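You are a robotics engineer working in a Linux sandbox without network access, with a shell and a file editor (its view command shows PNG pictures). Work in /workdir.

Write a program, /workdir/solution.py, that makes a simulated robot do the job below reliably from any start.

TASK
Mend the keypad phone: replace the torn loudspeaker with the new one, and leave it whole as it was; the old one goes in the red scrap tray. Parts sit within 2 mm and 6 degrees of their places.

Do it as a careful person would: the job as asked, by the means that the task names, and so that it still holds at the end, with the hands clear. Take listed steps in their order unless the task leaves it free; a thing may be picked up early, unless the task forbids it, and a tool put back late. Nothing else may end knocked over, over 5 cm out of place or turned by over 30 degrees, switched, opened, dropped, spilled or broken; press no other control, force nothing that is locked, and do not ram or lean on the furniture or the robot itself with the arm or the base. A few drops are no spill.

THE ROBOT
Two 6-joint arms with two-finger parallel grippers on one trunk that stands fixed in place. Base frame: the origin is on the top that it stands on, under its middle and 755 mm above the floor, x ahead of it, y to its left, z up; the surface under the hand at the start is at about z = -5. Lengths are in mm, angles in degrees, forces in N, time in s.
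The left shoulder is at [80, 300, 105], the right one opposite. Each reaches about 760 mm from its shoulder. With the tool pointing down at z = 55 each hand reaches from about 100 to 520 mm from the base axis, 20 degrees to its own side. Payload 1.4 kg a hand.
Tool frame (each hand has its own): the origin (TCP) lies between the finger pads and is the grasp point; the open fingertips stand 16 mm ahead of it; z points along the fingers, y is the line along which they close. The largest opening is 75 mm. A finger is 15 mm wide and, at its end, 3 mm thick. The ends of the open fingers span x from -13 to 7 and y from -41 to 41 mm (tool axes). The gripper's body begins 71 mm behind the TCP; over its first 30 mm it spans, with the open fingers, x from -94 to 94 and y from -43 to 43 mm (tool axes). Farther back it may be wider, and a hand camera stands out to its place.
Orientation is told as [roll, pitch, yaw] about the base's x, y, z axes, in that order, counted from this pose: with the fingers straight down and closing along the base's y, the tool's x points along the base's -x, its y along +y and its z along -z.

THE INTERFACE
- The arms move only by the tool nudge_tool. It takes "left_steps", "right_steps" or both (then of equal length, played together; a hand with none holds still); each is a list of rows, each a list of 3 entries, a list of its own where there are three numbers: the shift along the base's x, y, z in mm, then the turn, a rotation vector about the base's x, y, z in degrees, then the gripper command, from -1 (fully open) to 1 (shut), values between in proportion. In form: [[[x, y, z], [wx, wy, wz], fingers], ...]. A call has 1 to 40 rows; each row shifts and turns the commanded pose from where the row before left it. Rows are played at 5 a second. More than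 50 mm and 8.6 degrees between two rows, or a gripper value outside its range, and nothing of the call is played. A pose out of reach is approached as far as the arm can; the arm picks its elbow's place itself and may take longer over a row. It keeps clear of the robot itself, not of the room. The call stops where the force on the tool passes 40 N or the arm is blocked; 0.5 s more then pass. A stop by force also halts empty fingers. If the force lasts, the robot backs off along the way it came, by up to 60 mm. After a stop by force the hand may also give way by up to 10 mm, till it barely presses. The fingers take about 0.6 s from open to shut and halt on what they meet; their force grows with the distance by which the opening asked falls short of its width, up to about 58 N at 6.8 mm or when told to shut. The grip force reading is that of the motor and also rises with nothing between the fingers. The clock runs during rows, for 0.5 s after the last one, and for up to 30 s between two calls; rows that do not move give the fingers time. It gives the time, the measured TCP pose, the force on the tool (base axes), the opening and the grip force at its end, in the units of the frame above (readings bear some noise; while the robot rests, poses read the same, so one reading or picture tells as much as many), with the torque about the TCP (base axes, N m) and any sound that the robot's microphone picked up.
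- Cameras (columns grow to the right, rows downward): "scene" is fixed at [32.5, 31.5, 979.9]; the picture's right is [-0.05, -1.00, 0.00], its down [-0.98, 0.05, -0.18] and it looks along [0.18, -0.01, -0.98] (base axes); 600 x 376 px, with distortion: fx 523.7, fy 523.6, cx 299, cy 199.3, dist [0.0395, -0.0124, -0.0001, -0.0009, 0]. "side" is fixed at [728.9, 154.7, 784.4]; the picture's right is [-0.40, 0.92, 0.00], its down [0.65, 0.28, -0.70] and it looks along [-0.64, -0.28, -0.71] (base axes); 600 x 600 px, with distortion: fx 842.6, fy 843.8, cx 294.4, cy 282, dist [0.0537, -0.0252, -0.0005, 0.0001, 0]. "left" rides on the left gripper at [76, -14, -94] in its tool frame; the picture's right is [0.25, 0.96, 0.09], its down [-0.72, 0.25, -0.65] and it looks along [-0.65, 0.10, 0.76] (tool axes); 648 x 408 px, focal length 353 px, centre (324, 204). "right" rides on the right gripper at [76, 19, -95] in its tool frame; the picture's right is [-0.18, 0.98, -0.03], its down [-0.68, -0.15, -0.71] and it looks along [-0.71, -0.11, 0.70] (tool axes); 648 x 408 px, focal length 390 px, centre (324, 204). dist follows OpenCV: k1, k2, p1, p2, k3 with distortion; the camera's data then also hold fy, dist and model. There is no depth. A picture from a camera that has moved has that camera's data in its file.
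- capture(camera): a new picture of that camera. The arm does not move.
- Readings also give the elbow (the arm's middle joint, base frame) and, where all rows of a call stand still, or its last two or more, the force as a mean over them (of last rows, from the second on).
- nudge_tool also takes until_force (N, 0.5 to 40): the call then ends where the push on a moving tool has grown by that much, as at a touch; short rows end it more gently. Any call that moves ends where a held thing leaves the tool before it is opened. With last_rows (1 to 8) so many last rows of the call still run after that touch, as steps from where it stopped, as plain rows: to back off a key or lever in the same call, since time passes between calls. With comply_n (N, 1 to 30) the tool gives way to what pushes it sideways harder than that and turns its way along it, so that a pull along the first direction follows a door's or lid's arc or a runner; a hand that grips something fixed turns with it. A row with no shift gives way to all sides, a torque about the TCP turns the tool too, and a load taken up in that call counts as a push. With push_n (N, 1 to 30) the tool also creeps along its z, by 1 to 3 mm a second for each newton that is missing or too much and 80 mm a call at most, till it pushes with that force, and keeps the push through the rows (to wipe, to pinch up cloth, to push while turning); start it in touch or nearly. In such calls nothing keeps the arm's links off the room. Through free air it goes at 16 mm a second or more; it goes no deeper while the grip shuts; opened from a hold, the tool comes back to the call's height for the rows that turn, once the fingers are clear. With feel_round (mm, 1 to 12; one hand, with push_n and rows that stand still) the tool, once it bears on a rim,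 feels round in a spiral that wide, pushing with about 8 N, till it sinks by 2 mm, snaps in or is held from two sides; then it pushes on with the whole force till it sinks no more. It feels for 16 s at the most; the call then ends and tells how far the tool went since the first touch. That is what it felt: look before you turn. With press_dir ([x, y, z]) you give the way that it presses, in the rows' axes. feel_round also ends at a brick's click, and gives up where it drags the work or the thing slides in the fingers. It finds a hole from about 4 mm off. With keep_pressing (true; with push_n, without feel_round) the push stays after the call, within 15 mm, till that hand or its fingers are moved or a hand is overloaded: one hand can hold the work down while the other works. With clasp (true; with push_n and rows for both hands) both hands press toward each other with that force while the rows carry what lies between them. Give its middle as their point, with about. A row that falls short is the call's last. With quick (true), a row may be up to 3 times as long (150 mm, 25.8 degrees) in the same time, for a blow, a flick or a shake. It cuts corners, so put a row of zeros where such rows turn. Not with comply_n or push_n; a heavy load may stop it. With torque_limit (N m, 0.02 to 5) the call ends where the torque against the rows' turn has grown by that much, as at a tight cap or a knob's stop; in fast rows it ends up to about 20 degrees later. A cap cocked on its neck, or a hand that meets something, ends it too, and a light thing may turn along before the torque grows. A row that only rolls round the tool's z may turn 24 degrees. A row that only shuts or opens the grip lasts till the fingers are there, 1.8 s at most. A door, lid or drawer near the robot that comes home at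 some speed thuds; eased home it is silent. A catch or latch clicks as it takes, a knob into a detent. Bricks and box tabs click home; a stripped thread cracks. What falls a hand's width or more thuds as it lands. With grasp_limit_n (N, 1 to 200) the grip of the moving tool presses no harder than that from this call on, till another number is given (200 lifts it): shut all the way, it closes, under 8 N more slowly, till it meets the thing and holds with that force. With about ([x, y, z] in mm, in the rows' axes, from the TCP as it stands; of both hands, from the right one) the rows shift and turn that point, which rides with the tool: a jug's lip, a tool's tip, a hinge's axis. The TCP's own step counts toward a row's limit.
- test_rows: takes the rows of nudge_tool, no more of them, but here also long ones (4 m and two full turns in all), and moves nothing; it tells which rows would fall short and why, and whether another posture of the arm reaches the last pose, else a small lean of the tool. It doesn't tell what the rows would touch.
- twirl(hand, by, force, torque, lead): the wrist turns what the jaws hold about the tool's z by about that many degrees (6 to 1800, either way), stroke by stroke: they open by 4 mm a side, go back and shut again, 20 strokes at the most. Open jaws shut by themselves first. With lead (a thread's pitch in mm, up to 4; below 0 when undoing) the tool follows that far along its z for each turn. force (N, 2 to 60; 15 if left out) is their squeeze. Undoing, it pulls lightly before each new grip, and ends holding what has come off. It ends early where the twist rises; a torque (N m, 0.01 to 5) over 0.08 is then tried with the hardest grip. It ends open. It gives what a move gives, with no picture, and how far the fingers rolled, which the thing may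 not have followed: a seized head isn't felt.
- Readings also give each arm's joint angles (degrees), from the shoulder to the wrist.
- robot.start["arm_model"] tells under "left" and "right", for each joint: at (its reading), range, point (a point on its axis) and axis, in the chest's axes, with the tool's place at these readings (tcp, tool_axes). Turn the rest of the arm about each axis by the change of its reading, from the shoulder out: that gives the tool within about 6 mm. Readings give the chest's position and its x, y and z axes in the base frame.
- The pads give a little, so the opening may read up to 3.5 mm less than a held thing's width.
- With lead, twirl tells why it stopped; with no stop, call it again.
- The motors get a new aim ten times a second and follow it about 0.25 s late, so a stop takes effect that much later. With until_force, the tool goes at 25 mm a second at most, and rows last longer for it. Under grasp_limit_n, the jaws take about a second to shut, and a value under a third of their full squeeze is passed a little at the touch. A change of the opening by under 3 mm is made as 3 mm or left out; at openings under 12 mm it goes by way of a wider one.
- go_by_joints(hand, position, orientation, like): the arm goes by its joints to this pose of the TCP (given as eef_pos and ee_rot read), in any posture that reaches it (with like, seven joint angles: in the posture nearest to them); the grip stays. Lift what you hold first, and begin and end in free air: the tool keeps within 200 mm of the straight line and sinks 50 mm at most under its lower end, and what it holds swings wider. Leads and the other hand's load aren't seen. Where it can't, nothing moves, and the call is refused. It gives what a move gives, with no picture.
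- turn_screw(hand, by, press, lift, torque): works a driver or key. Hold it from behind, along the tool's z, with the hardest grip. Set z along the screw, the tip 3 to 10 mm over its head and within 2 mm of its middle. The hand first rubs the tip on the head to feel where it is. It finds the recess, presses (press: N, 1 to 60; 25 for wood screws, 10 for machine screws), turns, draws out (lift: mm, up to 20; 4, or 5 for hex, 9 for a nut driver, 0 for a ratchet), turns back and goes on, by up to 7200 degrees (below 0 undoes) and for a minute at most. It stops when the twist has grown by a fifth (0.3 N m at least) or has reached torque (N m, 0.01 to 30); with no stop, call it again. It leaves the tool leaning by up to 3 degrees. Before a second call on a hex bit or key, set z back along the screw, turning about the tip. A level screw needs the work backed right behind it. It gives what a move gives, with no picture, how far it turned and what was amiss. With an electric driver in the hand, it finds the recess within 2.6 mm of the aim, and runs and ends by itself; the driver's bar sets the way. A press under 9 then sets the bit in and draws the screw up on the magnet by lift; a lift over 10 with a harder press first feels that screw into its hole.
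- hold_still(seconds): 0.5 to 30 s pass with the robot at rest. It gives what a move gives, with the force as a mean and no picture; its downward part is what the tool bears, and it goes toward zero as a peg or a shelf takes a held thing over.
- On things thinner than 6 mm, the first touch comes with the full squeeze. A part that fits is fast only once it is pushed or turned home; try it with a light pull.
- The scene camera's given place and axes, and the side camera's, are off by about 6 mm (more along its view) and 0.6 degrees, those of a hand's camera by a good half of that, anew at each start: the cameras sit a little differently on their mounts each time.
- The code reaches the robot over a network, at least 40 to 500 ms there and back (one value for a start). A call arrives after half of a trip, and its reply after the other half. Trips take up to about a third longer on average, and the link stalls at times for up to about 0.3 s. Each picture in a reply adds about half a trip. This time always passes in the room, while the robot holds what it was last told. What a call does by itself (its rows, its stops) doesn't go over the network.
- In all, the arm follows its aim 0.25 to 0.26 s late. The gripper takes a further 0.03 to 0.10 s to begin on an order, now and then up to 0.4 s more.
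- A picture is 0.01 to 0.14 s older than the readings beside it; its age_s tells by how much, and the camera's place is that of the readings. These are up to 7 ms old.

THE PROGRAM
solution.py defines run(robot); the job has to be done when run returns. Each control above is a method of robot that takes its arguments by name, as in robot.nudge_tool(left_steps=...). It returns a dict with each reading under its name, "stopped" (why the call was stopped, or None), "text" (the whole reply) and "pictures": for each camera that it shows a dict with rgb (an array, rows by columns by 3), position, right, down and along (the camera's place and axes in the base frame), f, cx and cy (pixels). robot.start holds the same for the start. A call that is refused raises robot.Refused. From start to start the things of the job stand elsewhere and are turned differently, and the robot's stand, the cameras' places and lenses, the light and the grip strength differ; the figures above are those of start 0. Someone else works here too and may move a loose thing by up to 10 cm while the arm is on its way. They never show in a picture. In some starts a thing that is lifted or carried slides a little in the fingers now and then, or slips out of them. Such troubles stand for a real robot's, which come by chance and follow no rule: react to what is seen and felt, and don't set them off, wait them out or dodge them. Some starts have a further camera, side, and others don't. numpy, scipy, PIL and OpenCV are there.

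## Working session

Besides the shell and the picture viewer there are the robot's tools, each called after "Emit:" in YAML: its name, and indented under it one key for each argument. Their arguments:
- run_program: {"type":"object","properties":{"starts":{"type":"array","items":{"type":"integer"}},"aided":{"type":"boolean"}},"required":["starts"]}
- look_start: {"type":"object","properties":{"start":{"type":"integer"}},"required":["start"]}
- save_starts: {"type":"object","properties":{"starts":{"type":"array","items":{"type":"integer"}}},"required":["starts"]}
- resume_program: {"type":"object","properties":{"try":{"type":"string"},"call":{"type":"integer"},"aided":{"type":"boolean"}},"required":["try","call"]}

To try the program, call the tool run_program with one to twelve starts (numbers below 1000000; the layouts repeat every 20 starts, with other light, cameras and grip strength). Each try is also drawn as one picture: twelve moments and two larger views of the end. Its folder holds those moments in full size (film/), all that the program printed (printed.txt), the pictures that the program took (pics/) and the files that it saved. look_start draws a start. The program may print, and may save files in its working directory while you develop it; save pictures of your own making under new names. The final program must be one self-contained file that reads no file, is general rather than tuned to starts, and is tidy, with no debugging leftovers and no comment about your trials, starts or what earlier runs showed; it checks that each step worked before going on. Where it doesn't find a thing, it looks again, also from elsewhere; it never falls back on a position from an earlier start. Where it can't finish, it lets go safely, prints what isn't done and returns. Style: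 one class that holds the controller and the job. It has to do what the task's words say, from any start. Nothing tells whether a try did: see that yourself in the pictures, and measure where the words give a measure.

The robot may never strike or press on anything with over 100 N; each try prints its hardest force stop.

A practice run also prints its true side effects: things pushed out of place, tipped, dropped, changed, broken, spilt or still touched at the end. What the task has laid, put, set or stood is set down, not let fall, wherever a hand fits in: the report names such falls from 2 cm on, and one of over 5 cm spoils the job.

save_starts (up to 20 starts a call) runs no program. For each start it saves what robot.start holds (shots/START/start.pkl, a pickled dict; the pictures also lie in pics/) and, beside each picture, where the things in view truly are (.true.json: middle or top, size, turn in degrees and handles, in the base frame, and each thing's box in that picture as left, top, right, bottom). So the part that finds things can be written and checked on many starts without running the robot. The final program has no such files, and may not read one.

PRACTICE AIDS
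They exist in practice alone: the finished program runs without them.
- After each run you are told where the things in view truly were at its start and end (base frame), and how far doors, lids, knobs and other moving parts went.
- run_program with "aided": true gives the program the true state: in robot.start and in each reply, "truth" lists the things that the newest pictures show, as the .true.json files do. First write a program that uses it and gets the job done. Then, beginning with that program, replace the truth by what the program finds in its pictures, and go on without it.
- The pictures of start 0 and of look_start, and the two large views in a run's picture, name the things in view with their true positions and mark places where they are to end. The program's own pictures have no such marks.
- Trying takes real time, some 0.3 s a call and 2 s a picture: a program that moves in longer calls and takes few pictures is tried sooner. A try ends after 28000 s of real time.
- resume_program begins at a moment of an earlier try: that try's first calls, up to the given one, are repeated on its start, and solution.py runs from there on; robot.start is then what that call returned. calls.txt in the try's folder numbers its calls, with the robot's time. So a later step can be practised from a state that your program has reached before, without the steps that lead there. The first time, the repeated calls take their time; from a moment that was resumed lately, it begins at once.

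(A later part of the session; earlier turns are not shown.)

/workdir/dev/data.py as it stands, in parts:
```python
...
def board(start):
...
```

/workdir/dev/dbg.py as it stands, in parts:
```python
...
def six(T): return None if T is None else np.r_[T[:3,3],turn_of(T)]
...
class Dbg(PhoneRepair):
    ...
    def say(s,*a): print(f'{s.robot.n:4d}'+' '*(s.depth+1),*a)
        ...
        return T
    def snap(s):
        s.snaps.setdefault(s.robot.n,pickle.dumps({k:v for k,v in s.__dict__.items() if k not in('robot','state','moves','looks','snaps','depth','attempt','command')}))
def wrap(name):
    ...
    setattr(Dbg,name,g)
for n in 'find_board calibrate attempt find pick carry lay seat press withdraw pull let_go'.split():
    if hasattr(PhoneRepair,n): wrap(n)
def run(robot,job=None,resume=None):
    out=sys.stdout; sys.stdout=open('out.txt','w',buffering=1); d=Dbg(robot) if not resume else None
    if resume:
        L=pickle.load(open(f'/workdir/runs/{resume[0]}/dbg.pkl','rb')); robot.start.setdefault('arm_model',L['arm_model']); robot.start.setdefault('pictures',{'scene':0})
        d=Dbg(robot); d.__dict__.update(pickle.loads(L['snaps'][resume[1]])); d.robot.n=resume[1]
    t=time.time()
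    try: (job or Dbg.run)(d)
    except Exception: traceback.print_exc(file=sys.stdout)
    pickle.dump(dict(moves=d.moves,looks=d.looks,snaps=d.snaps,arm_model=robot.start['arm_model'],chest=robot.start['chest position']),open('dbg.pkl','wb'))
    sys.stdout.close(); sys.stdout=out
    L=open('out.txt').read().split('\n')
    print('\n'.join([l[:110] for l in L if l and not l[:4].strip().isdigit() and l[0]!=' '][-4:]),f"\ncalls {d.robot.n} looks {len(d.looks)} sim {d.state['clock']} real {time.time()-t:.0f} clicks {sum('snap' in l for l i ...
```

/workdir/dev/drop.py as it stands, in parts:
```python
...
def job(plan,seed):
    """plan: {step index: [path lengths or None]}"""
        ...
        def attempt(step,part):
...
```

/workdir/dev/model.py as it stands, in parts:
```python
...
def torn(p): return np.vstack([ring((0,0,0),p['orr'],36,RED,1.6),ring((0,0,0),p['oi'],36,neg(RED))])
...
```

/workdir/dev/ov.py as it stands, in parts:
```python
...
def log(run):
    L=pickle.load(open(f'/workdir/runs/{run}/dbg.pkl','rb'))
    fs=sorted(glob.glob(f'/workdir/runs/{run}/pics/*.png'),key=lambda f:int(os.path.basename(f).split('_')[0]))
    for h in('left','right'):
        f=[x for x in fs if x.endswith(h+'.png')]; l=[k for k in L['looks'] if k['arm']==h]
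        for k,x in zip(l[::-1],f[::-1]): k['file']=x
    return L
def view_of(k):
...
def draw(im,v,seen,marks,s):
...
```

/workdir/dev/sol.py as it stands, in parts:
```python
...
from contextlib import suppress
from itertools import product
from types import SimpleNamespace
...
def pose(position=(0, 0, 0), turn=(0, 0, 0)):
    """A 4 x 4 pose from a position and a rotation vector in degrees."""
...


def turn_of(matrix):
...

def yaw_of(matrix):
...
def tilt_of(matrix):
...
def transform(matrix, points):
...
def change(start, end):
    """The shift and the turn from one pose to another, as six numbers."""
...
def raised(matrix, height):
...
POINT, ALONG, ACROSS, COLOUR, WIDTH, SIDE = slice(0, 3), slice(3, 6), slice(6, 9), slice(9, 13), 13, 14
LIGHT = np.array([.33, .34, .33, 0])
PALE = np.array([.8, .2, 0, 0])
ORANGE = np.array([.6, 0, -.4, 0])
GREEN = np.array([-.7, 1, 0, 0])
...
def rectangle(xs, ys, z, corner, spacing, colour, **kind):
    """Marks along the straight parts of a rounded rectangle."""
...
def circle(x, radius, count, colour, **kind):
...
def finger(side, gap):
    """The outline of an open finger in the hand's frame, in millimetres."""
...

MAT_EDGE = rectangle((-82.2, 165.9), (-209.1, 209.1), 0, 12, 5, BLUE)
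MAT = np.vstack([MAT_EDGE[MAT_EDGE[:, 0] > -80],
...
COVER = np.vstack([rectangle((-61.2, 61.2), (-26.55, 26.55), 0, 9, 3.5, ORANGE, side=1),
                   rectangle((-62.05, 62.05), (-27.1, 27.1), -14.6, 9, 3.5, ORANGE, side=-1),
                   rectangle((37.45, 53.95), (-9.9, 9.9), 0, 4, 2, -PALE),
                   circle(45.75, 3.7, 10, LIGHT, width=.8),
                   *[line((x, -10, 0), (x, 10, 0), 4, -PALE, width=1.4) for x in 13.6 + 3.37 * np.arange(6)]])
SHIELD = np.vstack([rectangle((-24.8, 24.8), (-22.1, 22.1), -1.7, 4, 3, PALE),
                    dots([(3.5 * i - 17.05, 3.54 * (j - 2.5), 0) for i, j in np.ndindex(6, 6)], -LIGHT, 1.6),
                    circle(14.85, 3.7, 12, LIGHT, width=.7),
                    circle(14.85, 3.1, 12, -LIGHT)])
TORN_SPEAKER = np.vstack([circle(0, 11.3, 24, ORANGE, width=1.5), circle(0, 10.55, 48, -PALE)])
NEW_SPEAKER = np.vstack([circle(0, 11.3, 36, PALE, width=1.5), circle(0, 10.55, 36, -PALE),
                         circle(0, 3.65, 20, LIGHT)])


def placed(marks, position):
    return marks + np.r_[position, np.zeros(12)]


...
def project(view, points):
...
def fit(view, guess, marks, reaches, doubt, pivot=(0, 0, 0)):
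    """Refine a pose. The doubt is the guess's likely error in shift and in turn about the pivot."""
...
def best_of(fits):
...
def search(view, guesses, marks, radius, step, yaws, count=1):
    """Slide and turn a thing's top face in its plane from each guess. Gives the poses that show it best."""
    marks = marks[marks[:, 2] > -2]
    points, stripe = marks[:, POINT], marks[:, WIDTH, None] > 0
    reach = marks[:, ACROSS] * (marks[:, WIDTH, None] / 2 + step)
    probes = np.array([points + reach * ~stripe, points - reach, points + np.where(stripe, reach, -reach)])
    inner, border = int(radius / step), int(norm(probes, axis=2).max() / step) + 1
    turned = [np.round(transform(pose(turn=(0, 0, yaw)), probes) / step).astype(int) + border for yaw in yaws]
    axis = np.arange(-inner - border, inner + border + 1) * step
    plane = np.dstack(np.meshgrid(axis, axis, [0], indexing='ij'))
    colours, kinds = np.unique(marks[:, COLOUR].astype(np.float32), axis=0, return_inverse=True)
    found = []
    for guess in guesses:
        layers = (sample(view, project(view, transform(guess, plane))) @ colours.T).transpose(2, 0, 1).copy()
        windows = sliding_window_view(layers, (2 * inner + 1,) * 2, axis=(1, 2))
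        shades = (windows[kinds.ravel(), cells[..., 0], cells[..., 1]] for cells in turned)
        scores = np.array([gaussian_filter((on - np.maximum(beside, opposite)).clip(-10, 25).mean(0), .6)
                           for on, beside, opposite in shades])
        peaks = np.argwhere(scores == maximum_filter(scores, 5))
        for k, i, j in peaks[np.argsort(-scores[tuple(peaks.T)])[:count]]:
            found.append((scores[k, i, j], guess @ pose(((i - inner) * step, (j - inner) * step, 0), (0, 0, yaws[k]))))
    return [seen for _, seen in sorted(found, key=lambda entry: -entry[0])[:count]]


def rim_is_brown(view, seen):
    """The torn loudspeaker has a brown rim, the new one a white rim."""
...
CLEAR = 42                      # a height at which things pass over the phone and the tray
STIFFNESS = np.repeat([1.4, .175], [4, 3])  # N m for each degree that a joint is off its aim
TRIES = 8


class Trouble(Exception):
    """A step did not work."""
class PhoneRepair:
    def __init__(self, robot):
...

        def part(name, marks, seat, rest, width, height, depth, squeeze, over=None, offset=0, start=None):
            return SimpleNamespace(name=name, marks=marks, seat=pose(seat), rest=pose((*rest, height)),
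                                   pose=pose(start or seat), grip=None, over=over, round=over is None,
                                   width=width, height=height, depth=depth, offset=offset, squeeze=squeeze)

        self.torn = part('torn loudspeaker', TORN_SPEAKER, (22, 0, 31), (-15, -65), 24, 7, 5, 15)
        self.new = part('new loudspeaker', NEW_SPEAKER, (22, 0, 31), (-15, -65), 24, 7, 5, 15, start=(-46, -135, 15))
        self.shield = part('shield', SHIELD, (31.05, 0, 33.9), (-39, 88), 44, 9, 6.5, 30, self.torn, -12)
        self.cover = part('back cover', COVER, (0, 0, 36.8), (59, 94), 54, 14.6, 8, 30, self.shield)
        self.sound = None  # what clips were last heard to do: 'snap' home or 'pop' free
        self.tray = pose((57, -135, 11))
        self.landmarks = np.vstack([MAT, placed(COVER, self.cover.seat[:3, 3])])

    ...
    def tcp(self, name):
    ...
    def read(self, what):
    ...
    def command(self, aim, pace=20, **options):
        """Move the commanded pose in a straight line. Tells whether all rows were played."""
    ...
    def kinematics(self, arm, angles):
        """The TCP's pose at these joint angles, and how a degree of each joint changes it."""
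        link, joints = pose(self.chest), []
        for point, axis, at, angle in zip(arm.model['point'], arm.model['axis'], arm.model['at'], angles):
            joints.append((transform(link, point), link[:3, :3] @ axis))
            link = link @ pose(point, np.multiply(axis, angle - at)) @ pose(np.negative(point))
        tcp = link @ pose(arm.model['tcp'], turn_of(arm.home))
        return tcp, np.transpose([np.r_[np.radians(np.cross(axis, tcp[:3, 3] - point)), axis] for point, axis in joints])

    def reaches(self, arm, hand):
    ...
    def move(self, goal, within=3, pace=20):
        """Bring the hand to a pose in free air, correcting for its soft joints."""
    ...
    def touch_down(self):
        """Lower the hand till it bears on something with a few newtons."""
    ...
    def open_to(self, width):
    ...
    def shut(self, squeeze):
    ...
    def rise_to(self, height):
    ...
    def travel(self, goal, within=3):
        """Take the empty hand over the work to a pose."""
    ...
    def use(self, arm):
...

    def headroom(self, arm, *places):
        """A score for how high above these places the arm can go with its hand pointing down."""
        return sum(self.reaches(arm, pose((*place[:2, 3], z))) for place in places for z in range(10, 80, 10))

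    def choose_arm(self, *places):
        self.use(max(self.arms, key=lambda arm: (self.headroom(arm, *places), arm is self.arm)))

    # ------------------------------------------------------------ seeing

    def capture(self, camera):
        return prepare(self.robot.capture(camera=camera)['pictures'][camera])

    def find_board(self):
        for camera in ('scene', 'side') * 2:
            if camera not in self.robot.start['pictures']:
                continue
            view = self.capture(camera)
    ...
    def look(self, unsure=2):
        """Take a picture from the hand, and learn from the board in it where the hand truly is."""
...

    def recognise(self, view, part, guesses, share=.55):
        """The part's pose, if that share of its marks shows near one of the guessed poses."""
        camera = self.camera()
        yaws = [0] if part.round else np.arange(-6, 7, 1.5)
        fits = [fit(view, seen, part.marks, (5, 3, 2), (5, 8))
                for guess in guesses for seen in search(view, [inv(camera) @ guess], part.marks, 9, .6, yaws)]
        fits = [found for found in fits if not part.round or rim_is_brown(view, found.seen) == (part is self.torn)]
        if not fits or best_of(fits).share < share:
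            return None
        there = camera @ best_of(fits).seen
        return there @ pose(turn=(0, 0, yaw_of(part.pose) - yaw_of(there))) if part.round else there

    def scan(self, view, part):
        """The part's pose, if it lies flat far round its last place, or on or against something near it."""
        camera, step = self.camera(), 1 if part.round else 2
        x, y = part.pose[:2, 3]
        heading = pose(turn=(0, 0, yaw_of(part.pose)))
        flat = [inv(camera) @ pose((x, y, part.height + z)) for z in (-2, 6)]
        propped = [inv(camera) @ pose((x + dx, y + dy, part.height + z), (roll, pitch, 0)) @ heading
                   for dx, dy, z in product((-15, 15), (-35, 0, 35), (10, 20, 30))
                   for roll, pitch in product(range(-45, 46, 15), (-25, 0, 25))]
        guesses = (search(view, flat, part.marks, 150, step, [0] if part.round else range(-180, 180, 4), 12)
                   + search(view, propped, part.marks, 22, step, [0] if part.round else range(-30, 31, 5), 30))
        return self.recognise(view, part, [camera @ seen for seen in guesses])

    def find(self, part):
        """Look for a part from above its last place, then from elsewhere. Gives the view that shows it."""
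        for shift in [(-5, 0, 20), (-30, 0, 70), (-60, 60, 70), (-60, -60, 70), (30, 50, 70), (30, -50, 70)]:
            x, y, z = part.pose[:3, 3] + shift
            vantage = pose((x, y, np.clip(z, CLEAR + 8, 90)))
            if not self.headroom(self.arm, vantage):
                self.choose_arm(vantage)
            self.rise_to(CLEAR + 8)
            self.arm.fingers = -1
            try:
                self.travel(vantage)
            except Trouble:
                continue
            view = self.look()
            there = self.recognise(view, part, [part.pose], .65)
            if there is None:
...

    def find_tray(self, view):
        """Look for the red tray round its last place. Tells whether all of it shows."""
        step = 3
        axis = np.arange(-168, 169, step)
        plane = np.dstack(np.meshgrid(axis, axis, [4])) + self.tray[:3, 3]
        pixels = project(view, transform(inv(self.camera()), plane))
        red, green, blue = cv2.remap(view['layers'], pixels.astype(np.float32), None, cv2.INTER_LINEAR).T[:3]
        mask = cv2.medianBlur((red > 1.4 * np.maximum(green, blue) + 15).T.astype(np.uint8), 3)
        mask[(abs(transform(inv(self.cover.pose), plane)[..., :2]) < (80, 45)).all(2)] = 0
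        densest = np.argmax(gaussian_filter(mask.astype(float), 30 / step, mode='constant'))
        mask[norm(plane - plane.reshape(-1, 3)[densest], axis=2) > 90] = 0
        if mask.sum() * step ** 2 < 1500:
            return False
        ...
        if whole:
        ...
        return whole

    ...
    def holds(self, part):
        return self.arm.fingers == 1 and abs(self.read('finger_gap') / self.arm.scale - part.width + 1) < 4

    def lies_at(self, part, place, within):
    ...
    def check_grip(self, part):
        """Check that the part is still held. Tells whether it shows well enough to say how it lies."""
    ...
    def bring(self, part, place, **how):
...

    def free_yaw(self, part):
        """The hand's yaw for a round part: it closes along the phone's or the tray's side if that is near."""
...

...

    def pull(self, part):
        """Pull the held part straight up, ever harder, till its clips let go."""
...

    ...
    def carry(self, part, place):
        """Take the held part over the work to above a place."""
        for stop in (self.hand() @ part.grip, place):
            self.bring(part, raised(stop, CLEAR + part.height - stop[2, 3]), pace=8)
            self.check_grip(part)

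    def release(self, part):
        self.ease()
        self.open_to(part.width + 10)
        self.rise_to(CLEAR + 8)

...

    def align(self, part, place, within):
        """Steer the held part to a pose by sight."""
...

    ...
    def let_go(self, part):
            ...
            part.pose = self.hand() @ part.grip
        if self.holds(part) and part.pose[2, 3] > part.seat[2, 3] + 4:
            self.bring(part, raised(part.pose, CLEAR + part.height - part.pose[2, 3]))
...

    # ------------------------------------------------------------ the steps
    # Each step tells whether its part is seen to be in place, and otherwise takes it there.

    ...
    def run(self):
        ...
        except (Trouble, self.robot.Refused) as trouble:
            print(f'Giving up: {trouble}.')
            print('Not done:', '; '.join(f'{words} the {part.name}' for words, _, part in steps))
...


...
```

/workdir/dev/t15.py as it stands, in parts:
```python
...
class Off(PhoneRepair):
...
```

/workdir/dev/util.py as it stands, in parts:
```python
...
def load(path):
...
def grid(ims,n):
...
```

View /workdir/view/a.png

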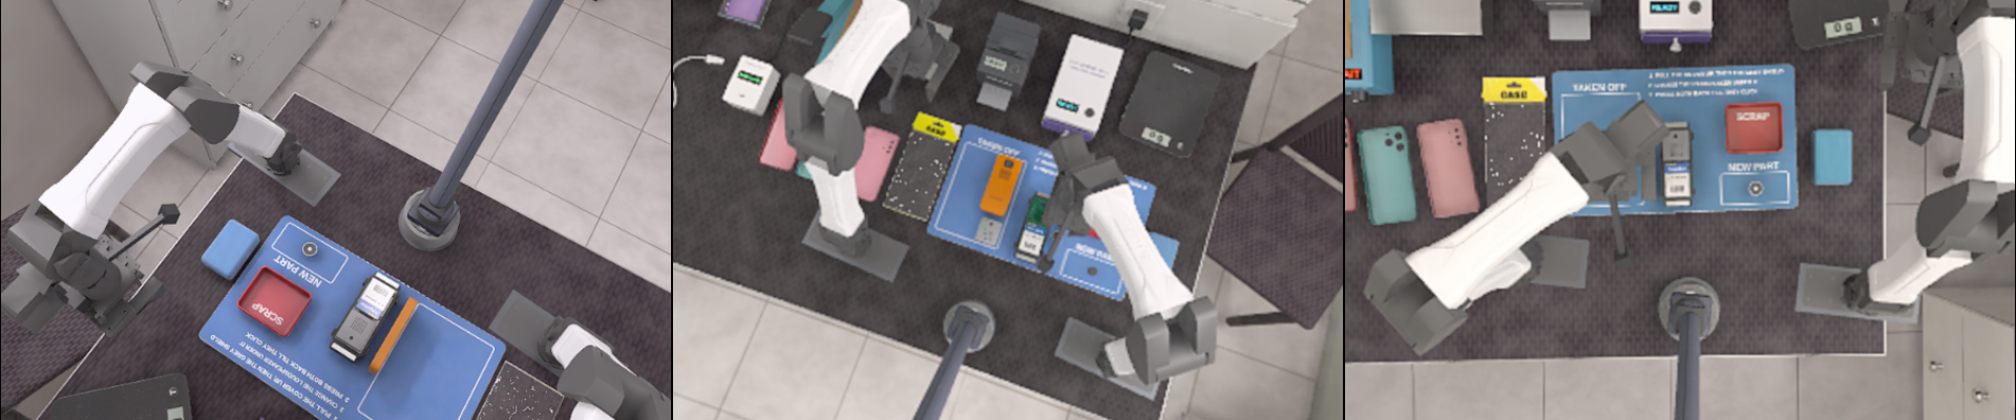

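```bash
cd /workdir/dev; python - <<'E'
s=open('head.py').read()
s=s.replace('''

def placed(marks, position):''','''

def underside(length, width, height, corner, colour):
    """A hollow part that lies on its back: its outline and the inner edge of its rim."""
    def ring(inset, z, shade, **kind):
        x, y = length / 2 - inset, width / 2 - inset
        return rectangle((-x, x), (-y, y), z, corner, 3, shade, **kind)
    return np.vstack([ring(0, 0, colour, side=1), ring(.5, -height, colour, side=-1), ring(1.2, 0, LIGHT, width=2.2)])


def placed(marks, position):''')
open('head.py','w').write(s)

s=open('tail.py').read()
def sub(a,b,new):
    global s
    i=s.index(a); j=s.index(b,i); s=s[:i]+new+s[j:]
def rep(a,b):
    global s
    assert s.count(a)==1,a; s=s.replace(a,b)
rep("TRIES = 8\n","TRIES = 12\nHAND_CORNERS = [(x, side * y, z) for side in (1, -1)\n                for x, y, z in [(36, 25, 30), (50, 25, 42), (94, 43, 78), (-94, 43, 78), (-150, 30, 150)]]\n")
sub("        def part(name,","        self.sound = None  #",'''        def part(name, size, marks, back, seat, rest, depth, squeeze, over=None, offset=0):
            return SimpleNamespace(
                name=name, size=np.array(size), round=over is None,
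                faces=[(marks, pose()), (back, pose((0, 0, -size[2]), (180, 0, 0)))],
                seat=pose(seat), rest=pose((*rest, size[2])), pose=pose(seat),
                over=over,                # the part that it hides when it is in its seat
                offset=offset,            # how far from its middle it is pulled off
                depth=depth,              # how far the fingertips go below its top
                squeeze=squeeze,
                grip=None, span=size[1])  # its pose in the hand, and the width that is gripped

        self.torn = part('torn loudspeaker', (24, 24, 7), TORN_SPEAKER, TORN_BACK, (22, 0, 31), (-45, -65), 5, 15)
        self.torn.faces[1] = TORN_BACK, pose()  # it is scrapped whichever way up it lies
        self.new = part('new loudspeaker', (24, 24, 7), NEW_SPEAKER, NEW_BACK, (22, 0, 31), (-45, -65), 5, 15)
        self.new.pose = pose((-46, -135, 15))
        self.shield = part('shield', (50, 44, 9), SHIELD, SHIELD_BACK, (31.05, 0, 33.9), (-39, 88), 6.5, 30,
                           over=self.torn, offset=-12)
        self.cover = part('back cover', (124, 54, 14.6), COVER, COVER_BACK, (0, 0, 36.8), (59, 94), 8, 30,
                          over=self.shield)
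''')
rep("""        return tcp, np.transpose([np.r_[np.radians(np.cross(axis, tcp[:3, 3] - point)), axis] for point, axis in joints])
""","""        rates = [np.r_[np.radians(np.cross(axis, tcp[:3, 3] - point)), axis] for point, axis in joints]
        return tcp, np.transpose(rates)
""")
rep("""    # ------------------------------------------------------------ seeing
""","""    def clash(self, part, hand, gap):
        \"\"\"A score for how far the hand would be inside the things that stand round a part.\"\"\"
        blocks = [(self.tray, (96, 110), 22), (self.tray, (68, 84), 4), (pose(), (148, 64), 24),
                  (pose((-27, 0, 0)), (56, 40), 32), (inv(self.board), (180, 120), 900)]  # tray, phone, battery, trunk
        blocks += [(other.pose, other.size[:2], other.pose[2, 3])
                   for other in (self.torn, self.new, self.shield, self.cover) if other is not part]
        points = transform(hand, hand_shape(gap))
        ground = np.where(points[:, 0] > 190, 90., 0)  # appliances stand behind the mat
        for place, sides, top in blocks:
            ground[(2 * abs(transform(inv(place), points)[:, :2]) < sides).all(1)] = top
        return (ground - points[:, 2] - 2).clip(0, 5).max()

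    # ------------------------------------------------------------ seeing
""")
sub("    def recognise(","    def find_tray(",'''    def recognise(self, view, part, guesses, share=.55):
        """The part's pose, if that share of the marks on one of its faces shows near a guessed pose."""
        camera = self.camera()
        yaws = [0] if part.round else np.arange(-6, 7, 1.5)
        for marks, face in part.faces:
            fits = [fit(view, seen, marks, (5, 3, 2), (5, 8))
                    for guess in guesses for seen in search(view, [inv(camera) @ guess @ face], marks, 9, .6, yaws)]
            fits = [found for found in fits if found.share >= share and (camera @ found.seen)[2, 3] > -3
                    and (not part.round or rim_is_brown(view, found.seen) == (part is self.torn))]
            if fits:
                there = camera @ best_of(fits).seen @ inv(face)
                return there @ pose(turn=(0, 0, yaw_of(inv(there) @ part.pose))) if part.round else there
            share = max(share, .7)
        return None

    def scan(self, view, part):
        """The part's pose, if it lies flat far round its last place, or leans or stands near it."""
        camera, step = self.camera(), 1 if part.round else 2
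        x, y = part.pose[:2, 3]
        heading = (0, 0, yaw_of(part.pose))
        flat = [inv(camera) @ pose((x, y, part.size[2] + z)) for z in (-2, 6)]
        propped = [inv(camera) @ pose((x + dx, y + dy, z), heading) @ pose(turn=(*tilt, 0))
                   for dx, dy, z in product((-15, 15), (-35, 0, 35), part.size[2] + np.array([8, 18, 28]))
                   for tilt in product(range(-90, 91, 15), (-85, -55, -25, 0, 25, 55, 85)) if norm(tilt) < 96]
        for marks, face in part.faces:
            guesses = (search(view, flat, marks, 150, step, [0] if part.round else range(-180, 180, 4), 12)
                       + search(view, propped, marks, 22, step, [0] if part.round else range(-30, 31, 5), 30))
            there = self.recognise(view, part, [camera @ seen @ inv(face) for seen in guesses], .6)
            if there is not None:
                return there
        return None

    def find(self, part):
        """Look for a part from above its last place, then from elsewhere. Gives the view that shows it."""
        for shift in [(-5, 0, 20), (-30, 0, 70), (-60, 100, 70), (-60, -100, 70), (30, 50, 70), (30, -50, 70)]:
            x, y, z = part.pose[:3, 3] + shift
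            vantage = pose((x, y, np.clip(z, CLEAR + 8, 90)))
            self.rise_to(min(vantage[2, 3], CLEAR + 22))
            if not self.headroom(self.arm, vantage):
                self.choose_arm(vantage)
            self.arm.fingers = -1
            try:
                self.travel(vantage)
            except Trouble:
                continue
            view = self.look()
            there = self.recognise(view, part, [part.pose], .65)
            if there is None:
                there = self.scan(view, part)
            if there is not None:
                part.pose = there
                return view
        raise Trouble(f'the {part.name} is not to be seen')

''')
rep("self.arm.scale - part.width + 1) < 4","self.arm.scale - part.span + 1) < 4")
sub("    def free_yaw(","    def pull(",'''    def close_on(self, part):
        self.shut(part.squeeze)
        part.grip = inv(self.hand()) @ part.pose
        self.check_grip(part)

    def pick(self, part, offset=0):
        """Grip a part across its width, so far along it from its middle."""
        def above(height):
            return pose(part.pose[:3, 3], (0, 0, yaw_of(part.pose))) @ pose((offset, 0, height))

        if part.round:
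            part.pose = part.pose @ pose(turn=(0, 0, -yaw_of(part.pose)))
        part.span = part.size[1]
        awkward = (tilt_of(part.pose) > 12 or abs(yaw_of(part.pose)) > 45
                   or self.clash(part, above(-part.depth), part.span + 12))
        if awkward and not self.lies_at(part, part.seat, 4):
            self.retrieve(part)
            raise Trouble(f'the {part.name} lay awkwardly')
        self.open_to(part.span + 12)
        self.travel(above(6), within=2)
        there = self.recognise(self.look(), part, [part.pose])
        if there is None:
            raise Trouble(f'the {part.name} has moved')
        part.pose = there
        self.move(above(3), within=1.5, pace=5)
        for again in range(5):
            if again:
                self.open_to(part.span + 8)
            self.move(above(-part.depth), within=1, pace=4)
            self.close_on(part)
            along, _, depth = transform(part.grip, (offset, 0, 0))
            if abs(along) < 2 and -1 < depth - part.depth < part.size[2] / 5:
                return
        raise Trouble(f'the {part.name} gives no good grip')

    def grasps(self, part):
        """The ways to grip a part as it lies, each with its cost."""
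        turns = [pose(turn=(0, 0, yaw)) @ pose(turn=(0, pitch, 0))
                 for yaw in range(-180, 180, 15 if part.round else 90) for pitch in range(-180, 180, 5)]
        offsets = [0]
        if part is self.cover:
            turns += [pose(turn=(roll, 0, 0)) @ pose(turn=(0, 0, yaw)) for roll in (90, -90) for yaw in (0, 180)]
            offsets += [40, -40]
        for turn, offset in product(turns, offsets):
            span = part.size[1] if part.round else abs(turn[:3, 1]) @ part.size
            surface = .5 / (abs(turn[:3, 2]) / part.size).max()
            grasp = pose((offset, 0, -part.size[2] / 2)) @ turn @ pose((0, 0, max(surface - 12, -1.5)))
            hand = part.pose @ grasp
            if span < 60 and tilt_of(hand) < 46 and abs(yaw_of(hand)) < 100:
                cost = .3 * tilt_of(turn) + .05 * abs(yaw_of(hand)) + 30 * abs(hand[2, 1]) + .3 * abs(offset)
                for room in (12, 5):
                    yield SimpleNamespace(cost=cost - room + 10 * self.clash(part, hand, round(span + room)),
                                          hand=hand, grasp=grasp, span=span, room=room)

    def cheapest(self, ways, arms):
        """The cheapest way whose hand pose one of the arms reaches. That arm is used from here on."""
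        for way, arm in product(sorted(ways, key=lambda way: way.cost), arms):
            if self.reaches(arm, way.hand) and self.reaches(arm, way.hand @ pose((0, 0, 20))):
                self.use(arm)
                return way
        raise Trouble('no arm reaches that far')

    def retrieve(self, part):
        """Grip a part that has fallen, however it lies."""
        way = self.cheapest(self.grasps(part), sorted(self.arms, key=lambda arm: arm is not self.arm))
        part.span = way.span
        self.open_to(way.span + way.room)
        for height in (35, 17):
            self.travel(part.pose @ way.grasp @ pose((0, 0, height)), within=2)
            there = self.recognise(self.look(unsure=5), part, [part.pose])
            if there is not None:
                part.pose = there
        self.move(part.pose @ way.grasp @ pose((0, 0, 14)), within=1.5, pace=5)
        self.move(part.pose @ way.grasp, within=2, pace=4)
        self.close_on(part)

''')
rep("""            self.travel(part.pose @ way.grasp @ pose((0, 0, height)), within=2)
""","""            go(part.pose @ way.grasp @ pose((0, 0, height)), within=2)
""")
rep("for height in (35, 17):","for go, height in [(self.travel, 35), (self.move, 18)]:")
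rep("""            self.bring(part, raised(stop, CLEAR + part.height - stop[2, 3]), pace=8)
""","""            lowest = transform(stop, list(product((-.5, .5), (-.5, .5), (0, -1))) * part.size)[:, 2].min()
            self.bring(part, raised(stop, CLEAR - lowest), pace=8)
""")
rep("""        self.open_to(part.width + 10)
""","""        self.open_to(part.span + 10)
        if tilt_of(self.hand()) > 20:
            self.move(self.hand() @ pose((0, 0, 25)), pace=5)
""")
rep("""    def align(self""",'''    def lay_aside(self, part):
        """Lay the held part down near its resting place, as upright and straight as the hand can turn it."""
        downhill = -part.grip[2, :2] / norm(part.grip[2, :2])
        edge = np.r_[downhill / 2, -1] * part.size

        def tipped(yaw, angle):
            pivot = edge if angle < 180 else edge * (0, 0, .5)
            flat = pose(part.rest[:3, 3] * (1, 1.2, 1), (0, 0, yaw))
            return flat @ pose(pivot, angle * np.cross((0, 0, 1), (*downhill, 0))) @ pose(-pivot)

        ways = []
        for yaw, angle in product(range(-180, 180, 10), [*range(0, 101, 5), 180]):
            hand = tipped(yaw, angle) @ inv(part.grip)
            if tilt_of(hand) < 66 and abs(yaw_of(hand)) < 100:
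                cost = angle + .05 * abs(yaw) + 40 * self.clash(part, hand, round(part.span + 10))
                ways.append(SimpleNamespace(cost=cost, hand=hand, yaw=yaw, angle=angle))
        way = self.cheapest(ways, [self.arm])
        place = tipped(way.yaw, way.angle)
        self.carry(part, pose(place[:3, 3], turn_of(part.pose)))
        self.carry(part, place)
        self.bring(part, raised(place, 6), pace=6)
        self.touch_down()
        if 55 < way.angle < 180:  # roll it over its lower edge; it turns between the loosened fingers
            self.shut(4)
            start = self.arm.aim
            for angle in range(way.angle - 10, 25, -10):
                shift = change(way.hand, tipped(way.yaw, angle) @ inv(part.grip))[:3]
                self.command(pose(self.board[:3, :3] @ shift * self.arm.scale) @ start, pace=3)
        part.pose = tipped(way.yaw, 0) if way.angle < 180 else place
        self.release(part)

    def align(self''')
sub("        if self.holds(part) and part.pose[2, 3] > part.seat","    # ------------------------------------------------------------ the steps",'''        if self.holds(part) and not self.lies_at(part, part.seat, 4):
            self.lay_aside(part)
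        else:
            self.release(part)

''')
rep("TRIES = 12\nHAND_CORNERS = [(x, side * y, z) for side in (1, -1)\n                for x, y, z in [(36, 25, 30), (50, 25, 42), (94, 43, 78), (-94, 43, 78), (-150, 30, 150)]]\n","TRIES = 12\n")
open('tail.py','w').write(s)

s=open('head.py').read()
i=s.index('def underside('); j=s.index('def placed('); u=s[i:j]; s=s[:i]+s[j:]
rep("MAT_EDGE = rectangle",'''@cache
def hand_shape(gap):
    """Points on the fingers, and a little outside the gripper's body and its camera."""
    corners = [(36, gap / 2, 31), (50, gap / 2, 44), (94, 43, 80), (-94, 43, 80), (-150, 30, 150)]
    half = np.vstack([finger(1, gap)[:, POINT], corners])
    return np.vstack([half, half * (1, -1, 1)])


'''+u+"MAT_EDGE = rectangle")
rep("from itertools","from functools import cache\nfrom itertools")
rep("""                         circle(0, 3.65, 20, LIGHT)])
""","""                         circle(0, 3.65, 20, LIGHT)])
COVER_BACK = underside(124, 54, 14.6, 9, ORANGE)
SHIELD_BACK = underside(50, 44, 9, 4, PALE)
TORN_BACK = circle(0, 12, 48, ORANGE)
NEW_BACK = circle(0, 12, 48, GREEN)
""")
rep("""    for guess in guesses:
        layers =""","""    for guess in guesses:
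        if inv(guess)[2, 3] < .2 * norm(guess[:3, 3]):
            continue
        layers =""")
rep("Slide and turn a thing's top face in its plane from each guess. Gives the poses that show it best.","Slide and turn a face in its plane from each guess that faces the camera. Gives the best poses.")
open('head.py','w').write(s)
E
cat head.py tail.py > sol.py; grep -n "part.width\|part.height\|part.marks" sol.py
cat > t23.py <<'E'
from t15 import *
import time
np.set_printoptions(precision=1,suppress=True,linewidth=200)
NM={'cover':'back cover','shield':'speaker shield','torn':'torn loudspeaker','new':'new loudspeaker'}
def test(cases):
  ims=[]
  for run,n,name,last in cases:
    d=Off(); p=getattr(d,name); p.pose=pose(last); k=look(run,n); v=view_of(k); d.cam=inv(k['seen']); W,s=data.board(int(run[9:])%20); t=k['truth'][NM[name]]
    t0=time.time(); T=d.scan(v,p); im=up(v['rgb'],1.5); o=''
    c=transform(inv(W),t['centre'])/s
    if T is not None:
        for m,f in p.faces:
            S=k['seen']@T@f
            if inv(S)[2,3]>0: 
                sh=fit(v,S,m,(2,),(.01,.01)).share; o+=f' {sh:.2f}'
                if sh>.5: draw(im,v,S,m,1.5)
    print(run[9:],k['n'],name,'true',c,t['tilt'],'found',None if T is None else (transform(T,(0,0,-p.size[2]/2)),round(tilt_of(T)),round(yaw_of(T))),o,f'{time.time()-t0:.0f}s')
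    u=(project(v,transform(k['seen'],c))*1.5).astype(int).clip(0,(971,611))+200; ims.append(np.pad(im,((200,200),(200,200),(0,0)))[u[1]-200:u[1]+200,u[0]-150:u[0]+150])
  cv2.imwrite('../view/a.png',grid(ims,5))
if __name__=='__main__':
  test([('024_start1',143,'shield',(28,17,51)),('024_start1',146,'shield',(28,17,51)),('024_start3',174,'torn',(22,-24,49)),('024_start3',177,'torn',(22,-24,49)),
      ('024_start4',75,'cover',(8,27,57)),('024_start4',78,'cover',(8,27,57)),('024_start4',81,'cover',(8,27,57)),('024_start4',160,'cover',(8,50,57)),('024_start5',138,'shield',(28,37,51)),('024_start0',559,'cover',(22,50,57))])
E
python t23.py
```

```text
1 143 shield true [17.1 59.4 14.2] 151 found (array([15.8, 59.2, 17.2]), 151, 0)  0.88 8s
1 146 shield true [17.1 59.4 14.2] 151 found (array([15.3, 59.3, 17.5]), 152, 0)  0.83 7s
3 174 torn true [ 16.  -59.1   3. ] 180 found (array([ 17.7, -60.1,  -1.5]), 3, 0)  0.00 1.00 2s
3 176 torn true [ 16.  -59.1   3. ] 180 found (array([ 17.6, -60. ,  -0.8]), 2, 0)  0.00 1.00 2s
4 76 cover true [ 6.4 45.7 26.3] 90 found None  10s
4 78 cover true [ 6.4 45.7 26.3] 90 found None  10s
4 80 cover true [ 6.4 45.7 26.3] 90 found None  10s
4 160 cover true [ 6.5 81.4  6.7] 180 found (array([ 6.2, 81.9,  7.6]), 180, 180)  1.00 10s
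5 138 shield true [28.1 41.5 17.1] 38 found (array([28.4, 41.8, 17.1]), 37, 1)  0.95 4s
0 559 cover true [23.1 52.  18.6] 27 found (array([22.5, 52.5, 17.9]), 27, -4)  0.86 5s
```

View /workdir/view/a.png

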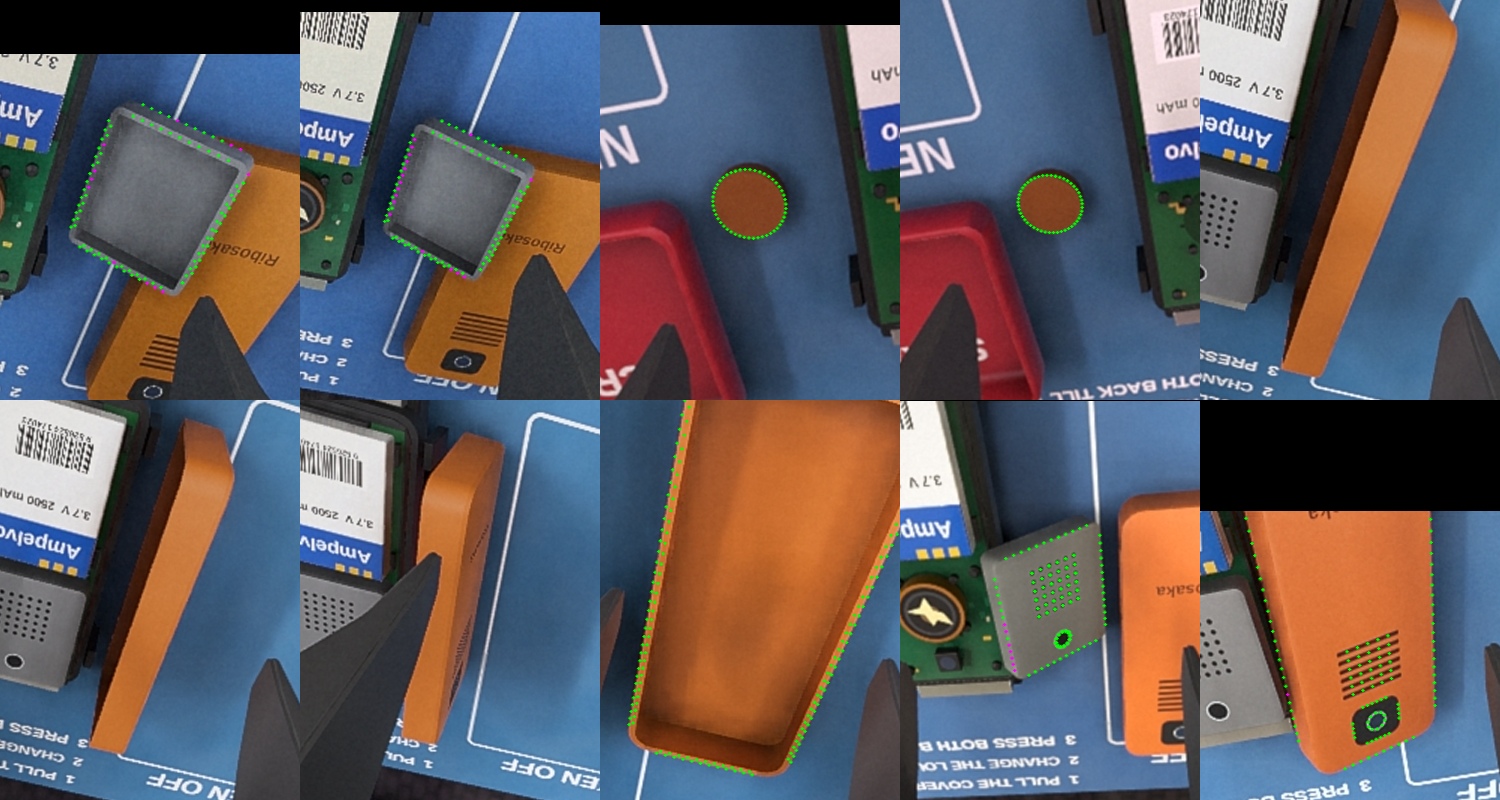

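```bash
cd /workdir/dev; sed -i 's/underside(50, 44, 9, 4, PALE)/underside(51, 45, 9, 4, PALE)/; s/circle(0, 12, 48,/circle(0, 11.6, 48,/' head.py; cat head.py tail.py > sol.py
cat >> drop.py <<'E'
def again(robot,run,call,step,last=None,plan={},steps=1):
    """go on with step number `step` from any call of a logged try; last = the part's last known position"""
    L=pickle.load(open(f'/workdir/runs/{run}/dbg.pkl','rb')); robot.start.setdefault('arm_model',L['arm_model']); robot.start.setdefault('pictures',{'scene':0})
    def go(d):
        old=pickle.loads(L['snaps'][max(n for n in L['snaps'] if n<=call)]); d.board,d.arms,d.tray=old['board'],old['arms'],old['tray']; d.robot.n=call
        for n in('cover','shield','torn','new'): getattr(d,n).pose=old[n].pose
        for a in d.arms:
            m=[m for m in L['moves'] if m['n']<=call and m['arm']==a.name]; k=[k for k in L['looks'] if k['n']<=call and k['arm']==a.name]
            if m: a.aim=m[-1]['aim']; a.lag=change(m[-1]['tcp'],a.aim); a.fingers=max(1-2*m[-1]['gap']/75,-1); a.last=m[-1]['n']
            else: a.last=0
            if k: a.bias=k[-1]['bias']
        d.arm=max(d.arms,key=lambda a:a.last)
        S=[(d.take_off,d.cover),(d.take_off,d.shield),(d.scrap,d.torn),(d.put_in,d.new),(d.put_in,d.shield),(d.put_in,d.cover)]
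        if last is not None: S[step][1].pose=pose(last)
        def rest():
            try:
                for s in S[step:step+steps]: d.attempt(*s); print('step done')
            except Trouble as t: print('Giving up',t)
        d.run=rest; job(plan,0)(d)
    dbg.run(robot,go)
E
sed -i "s/'attempt','command')}))/'attempt','command','run')}))/; s/pull let_go'/pull let_go retrieve lay_aside release'/" dbg.py
python - <<'E'
s=open('dbg.py').read()
s=s.replace("    def snap(s):","""    def cheapest(s,ways,arms):
        w=super().cheapest(ways,arms); s.say('way',s.arm.name,{k:(six(v) if np.ndim(v) else round(float(v),1)) for k,v in vars(w).items()}); return w
    def snap(s):""")
open('dbg.py','w').write(s)
E
cat > ag.sh <<'E'
#!/bin/bash
# ag.sh "args of drop.again" [TRIES]
cat > /workdir/solution.py <<F
import sys; sys.path.insert(0,'/workdir/dev')
import drop,sol
sol.TRIES=${2:-5}
def run(robot): drop.again(robot,$1)
F
E
chmod +x ag.sh
cat > t24.py <<'E'
from t15 import *
from multiprocessing import Pool
def one(a):
    run,i=a; k=log(run)['looks'][i]; v=view_of(k); d=Off(); d.cam=inv(k['seen']); o=[]
    for name in('cover','shield','torn','new'):
        p=getattr(d,name); p.faces=p.faces[1:]; p.pose=pose((*k['hand'][:2,3],40)); T=d.scan(v,p)
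        if T is not None: o.append((name,T[:3,3].round().tolist(),round(tilt_of(T)),round(fit(v,k['seen']@T@p.faces[0][1],p.faces[0][0],(2,),(.01,.01)).share,2)))
    return run[9:],k['n'],o
if __name__=='__main__':
    jobs=[]
    for run in ['019_start12','019_start22','019_start37','019_start45','018_start7']:
        L=log(run); ns=[int(l.split()[0]) for l in open(f'/workdir/runs/{run}/out.txt') if '> find ' in l][1::2]
        jobs+=[(run,min(i for i,k in enumerate(L['looks']) if k['n']>n)) for n in ns]
    for r in Pool(os.cpu_count()).map(one,jobs):
        if r[2]: print(*r)
    print(len(jobs))
E
nproc; OMP_NUM_THREADS=1 timeout 550 python t24.py; ./ag.sh "'024_start4',73,0,(8,27,57)"; grep -n "> find" ../runs/024_start4/out.txt | sed -n 2p
```

```text
2
12 321 [('new', [120.0, 132.0, 5.0], 168, 0.71)]
22 125 [('shield', [-40.0, 82.0, -1.0], 147, 0.61)]
37 146 [('cover', [60.0, 95.0, -2.0], 180, 0.69), ('shield', [87.0, 94.0, 12.0], 180, 0.65)]
45 126 [('cover', [39.0, 94.0, 12.0], 179, 0.66)]
45 272 [('new', [120.0, 132.0, 5.0], 168, 0.69)]
7 126 [('shield', [-38.0, 83.0, -7.0], 157, 0.6)]
7 218 [('torn', [84.0, -129.0, 8.0], 8, 0.62)]
30
17:  40   > find back cover t=59.9
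```

```bash
cd /workdir && wc -l dev/head.py dev/tail.py dev/sol_020.py && cat solution.py
```

```text
  310 dev/head.py
  659 dev/tail.py
  841 dev/sol_020.py
 1810 total
import sys; sys.path.insert(0,'/workdir/dev')
import drop,sol
sol.TRIES=5
def run(robot): drop.again(robot,'024_start4',73,0,(8,27,57))
```

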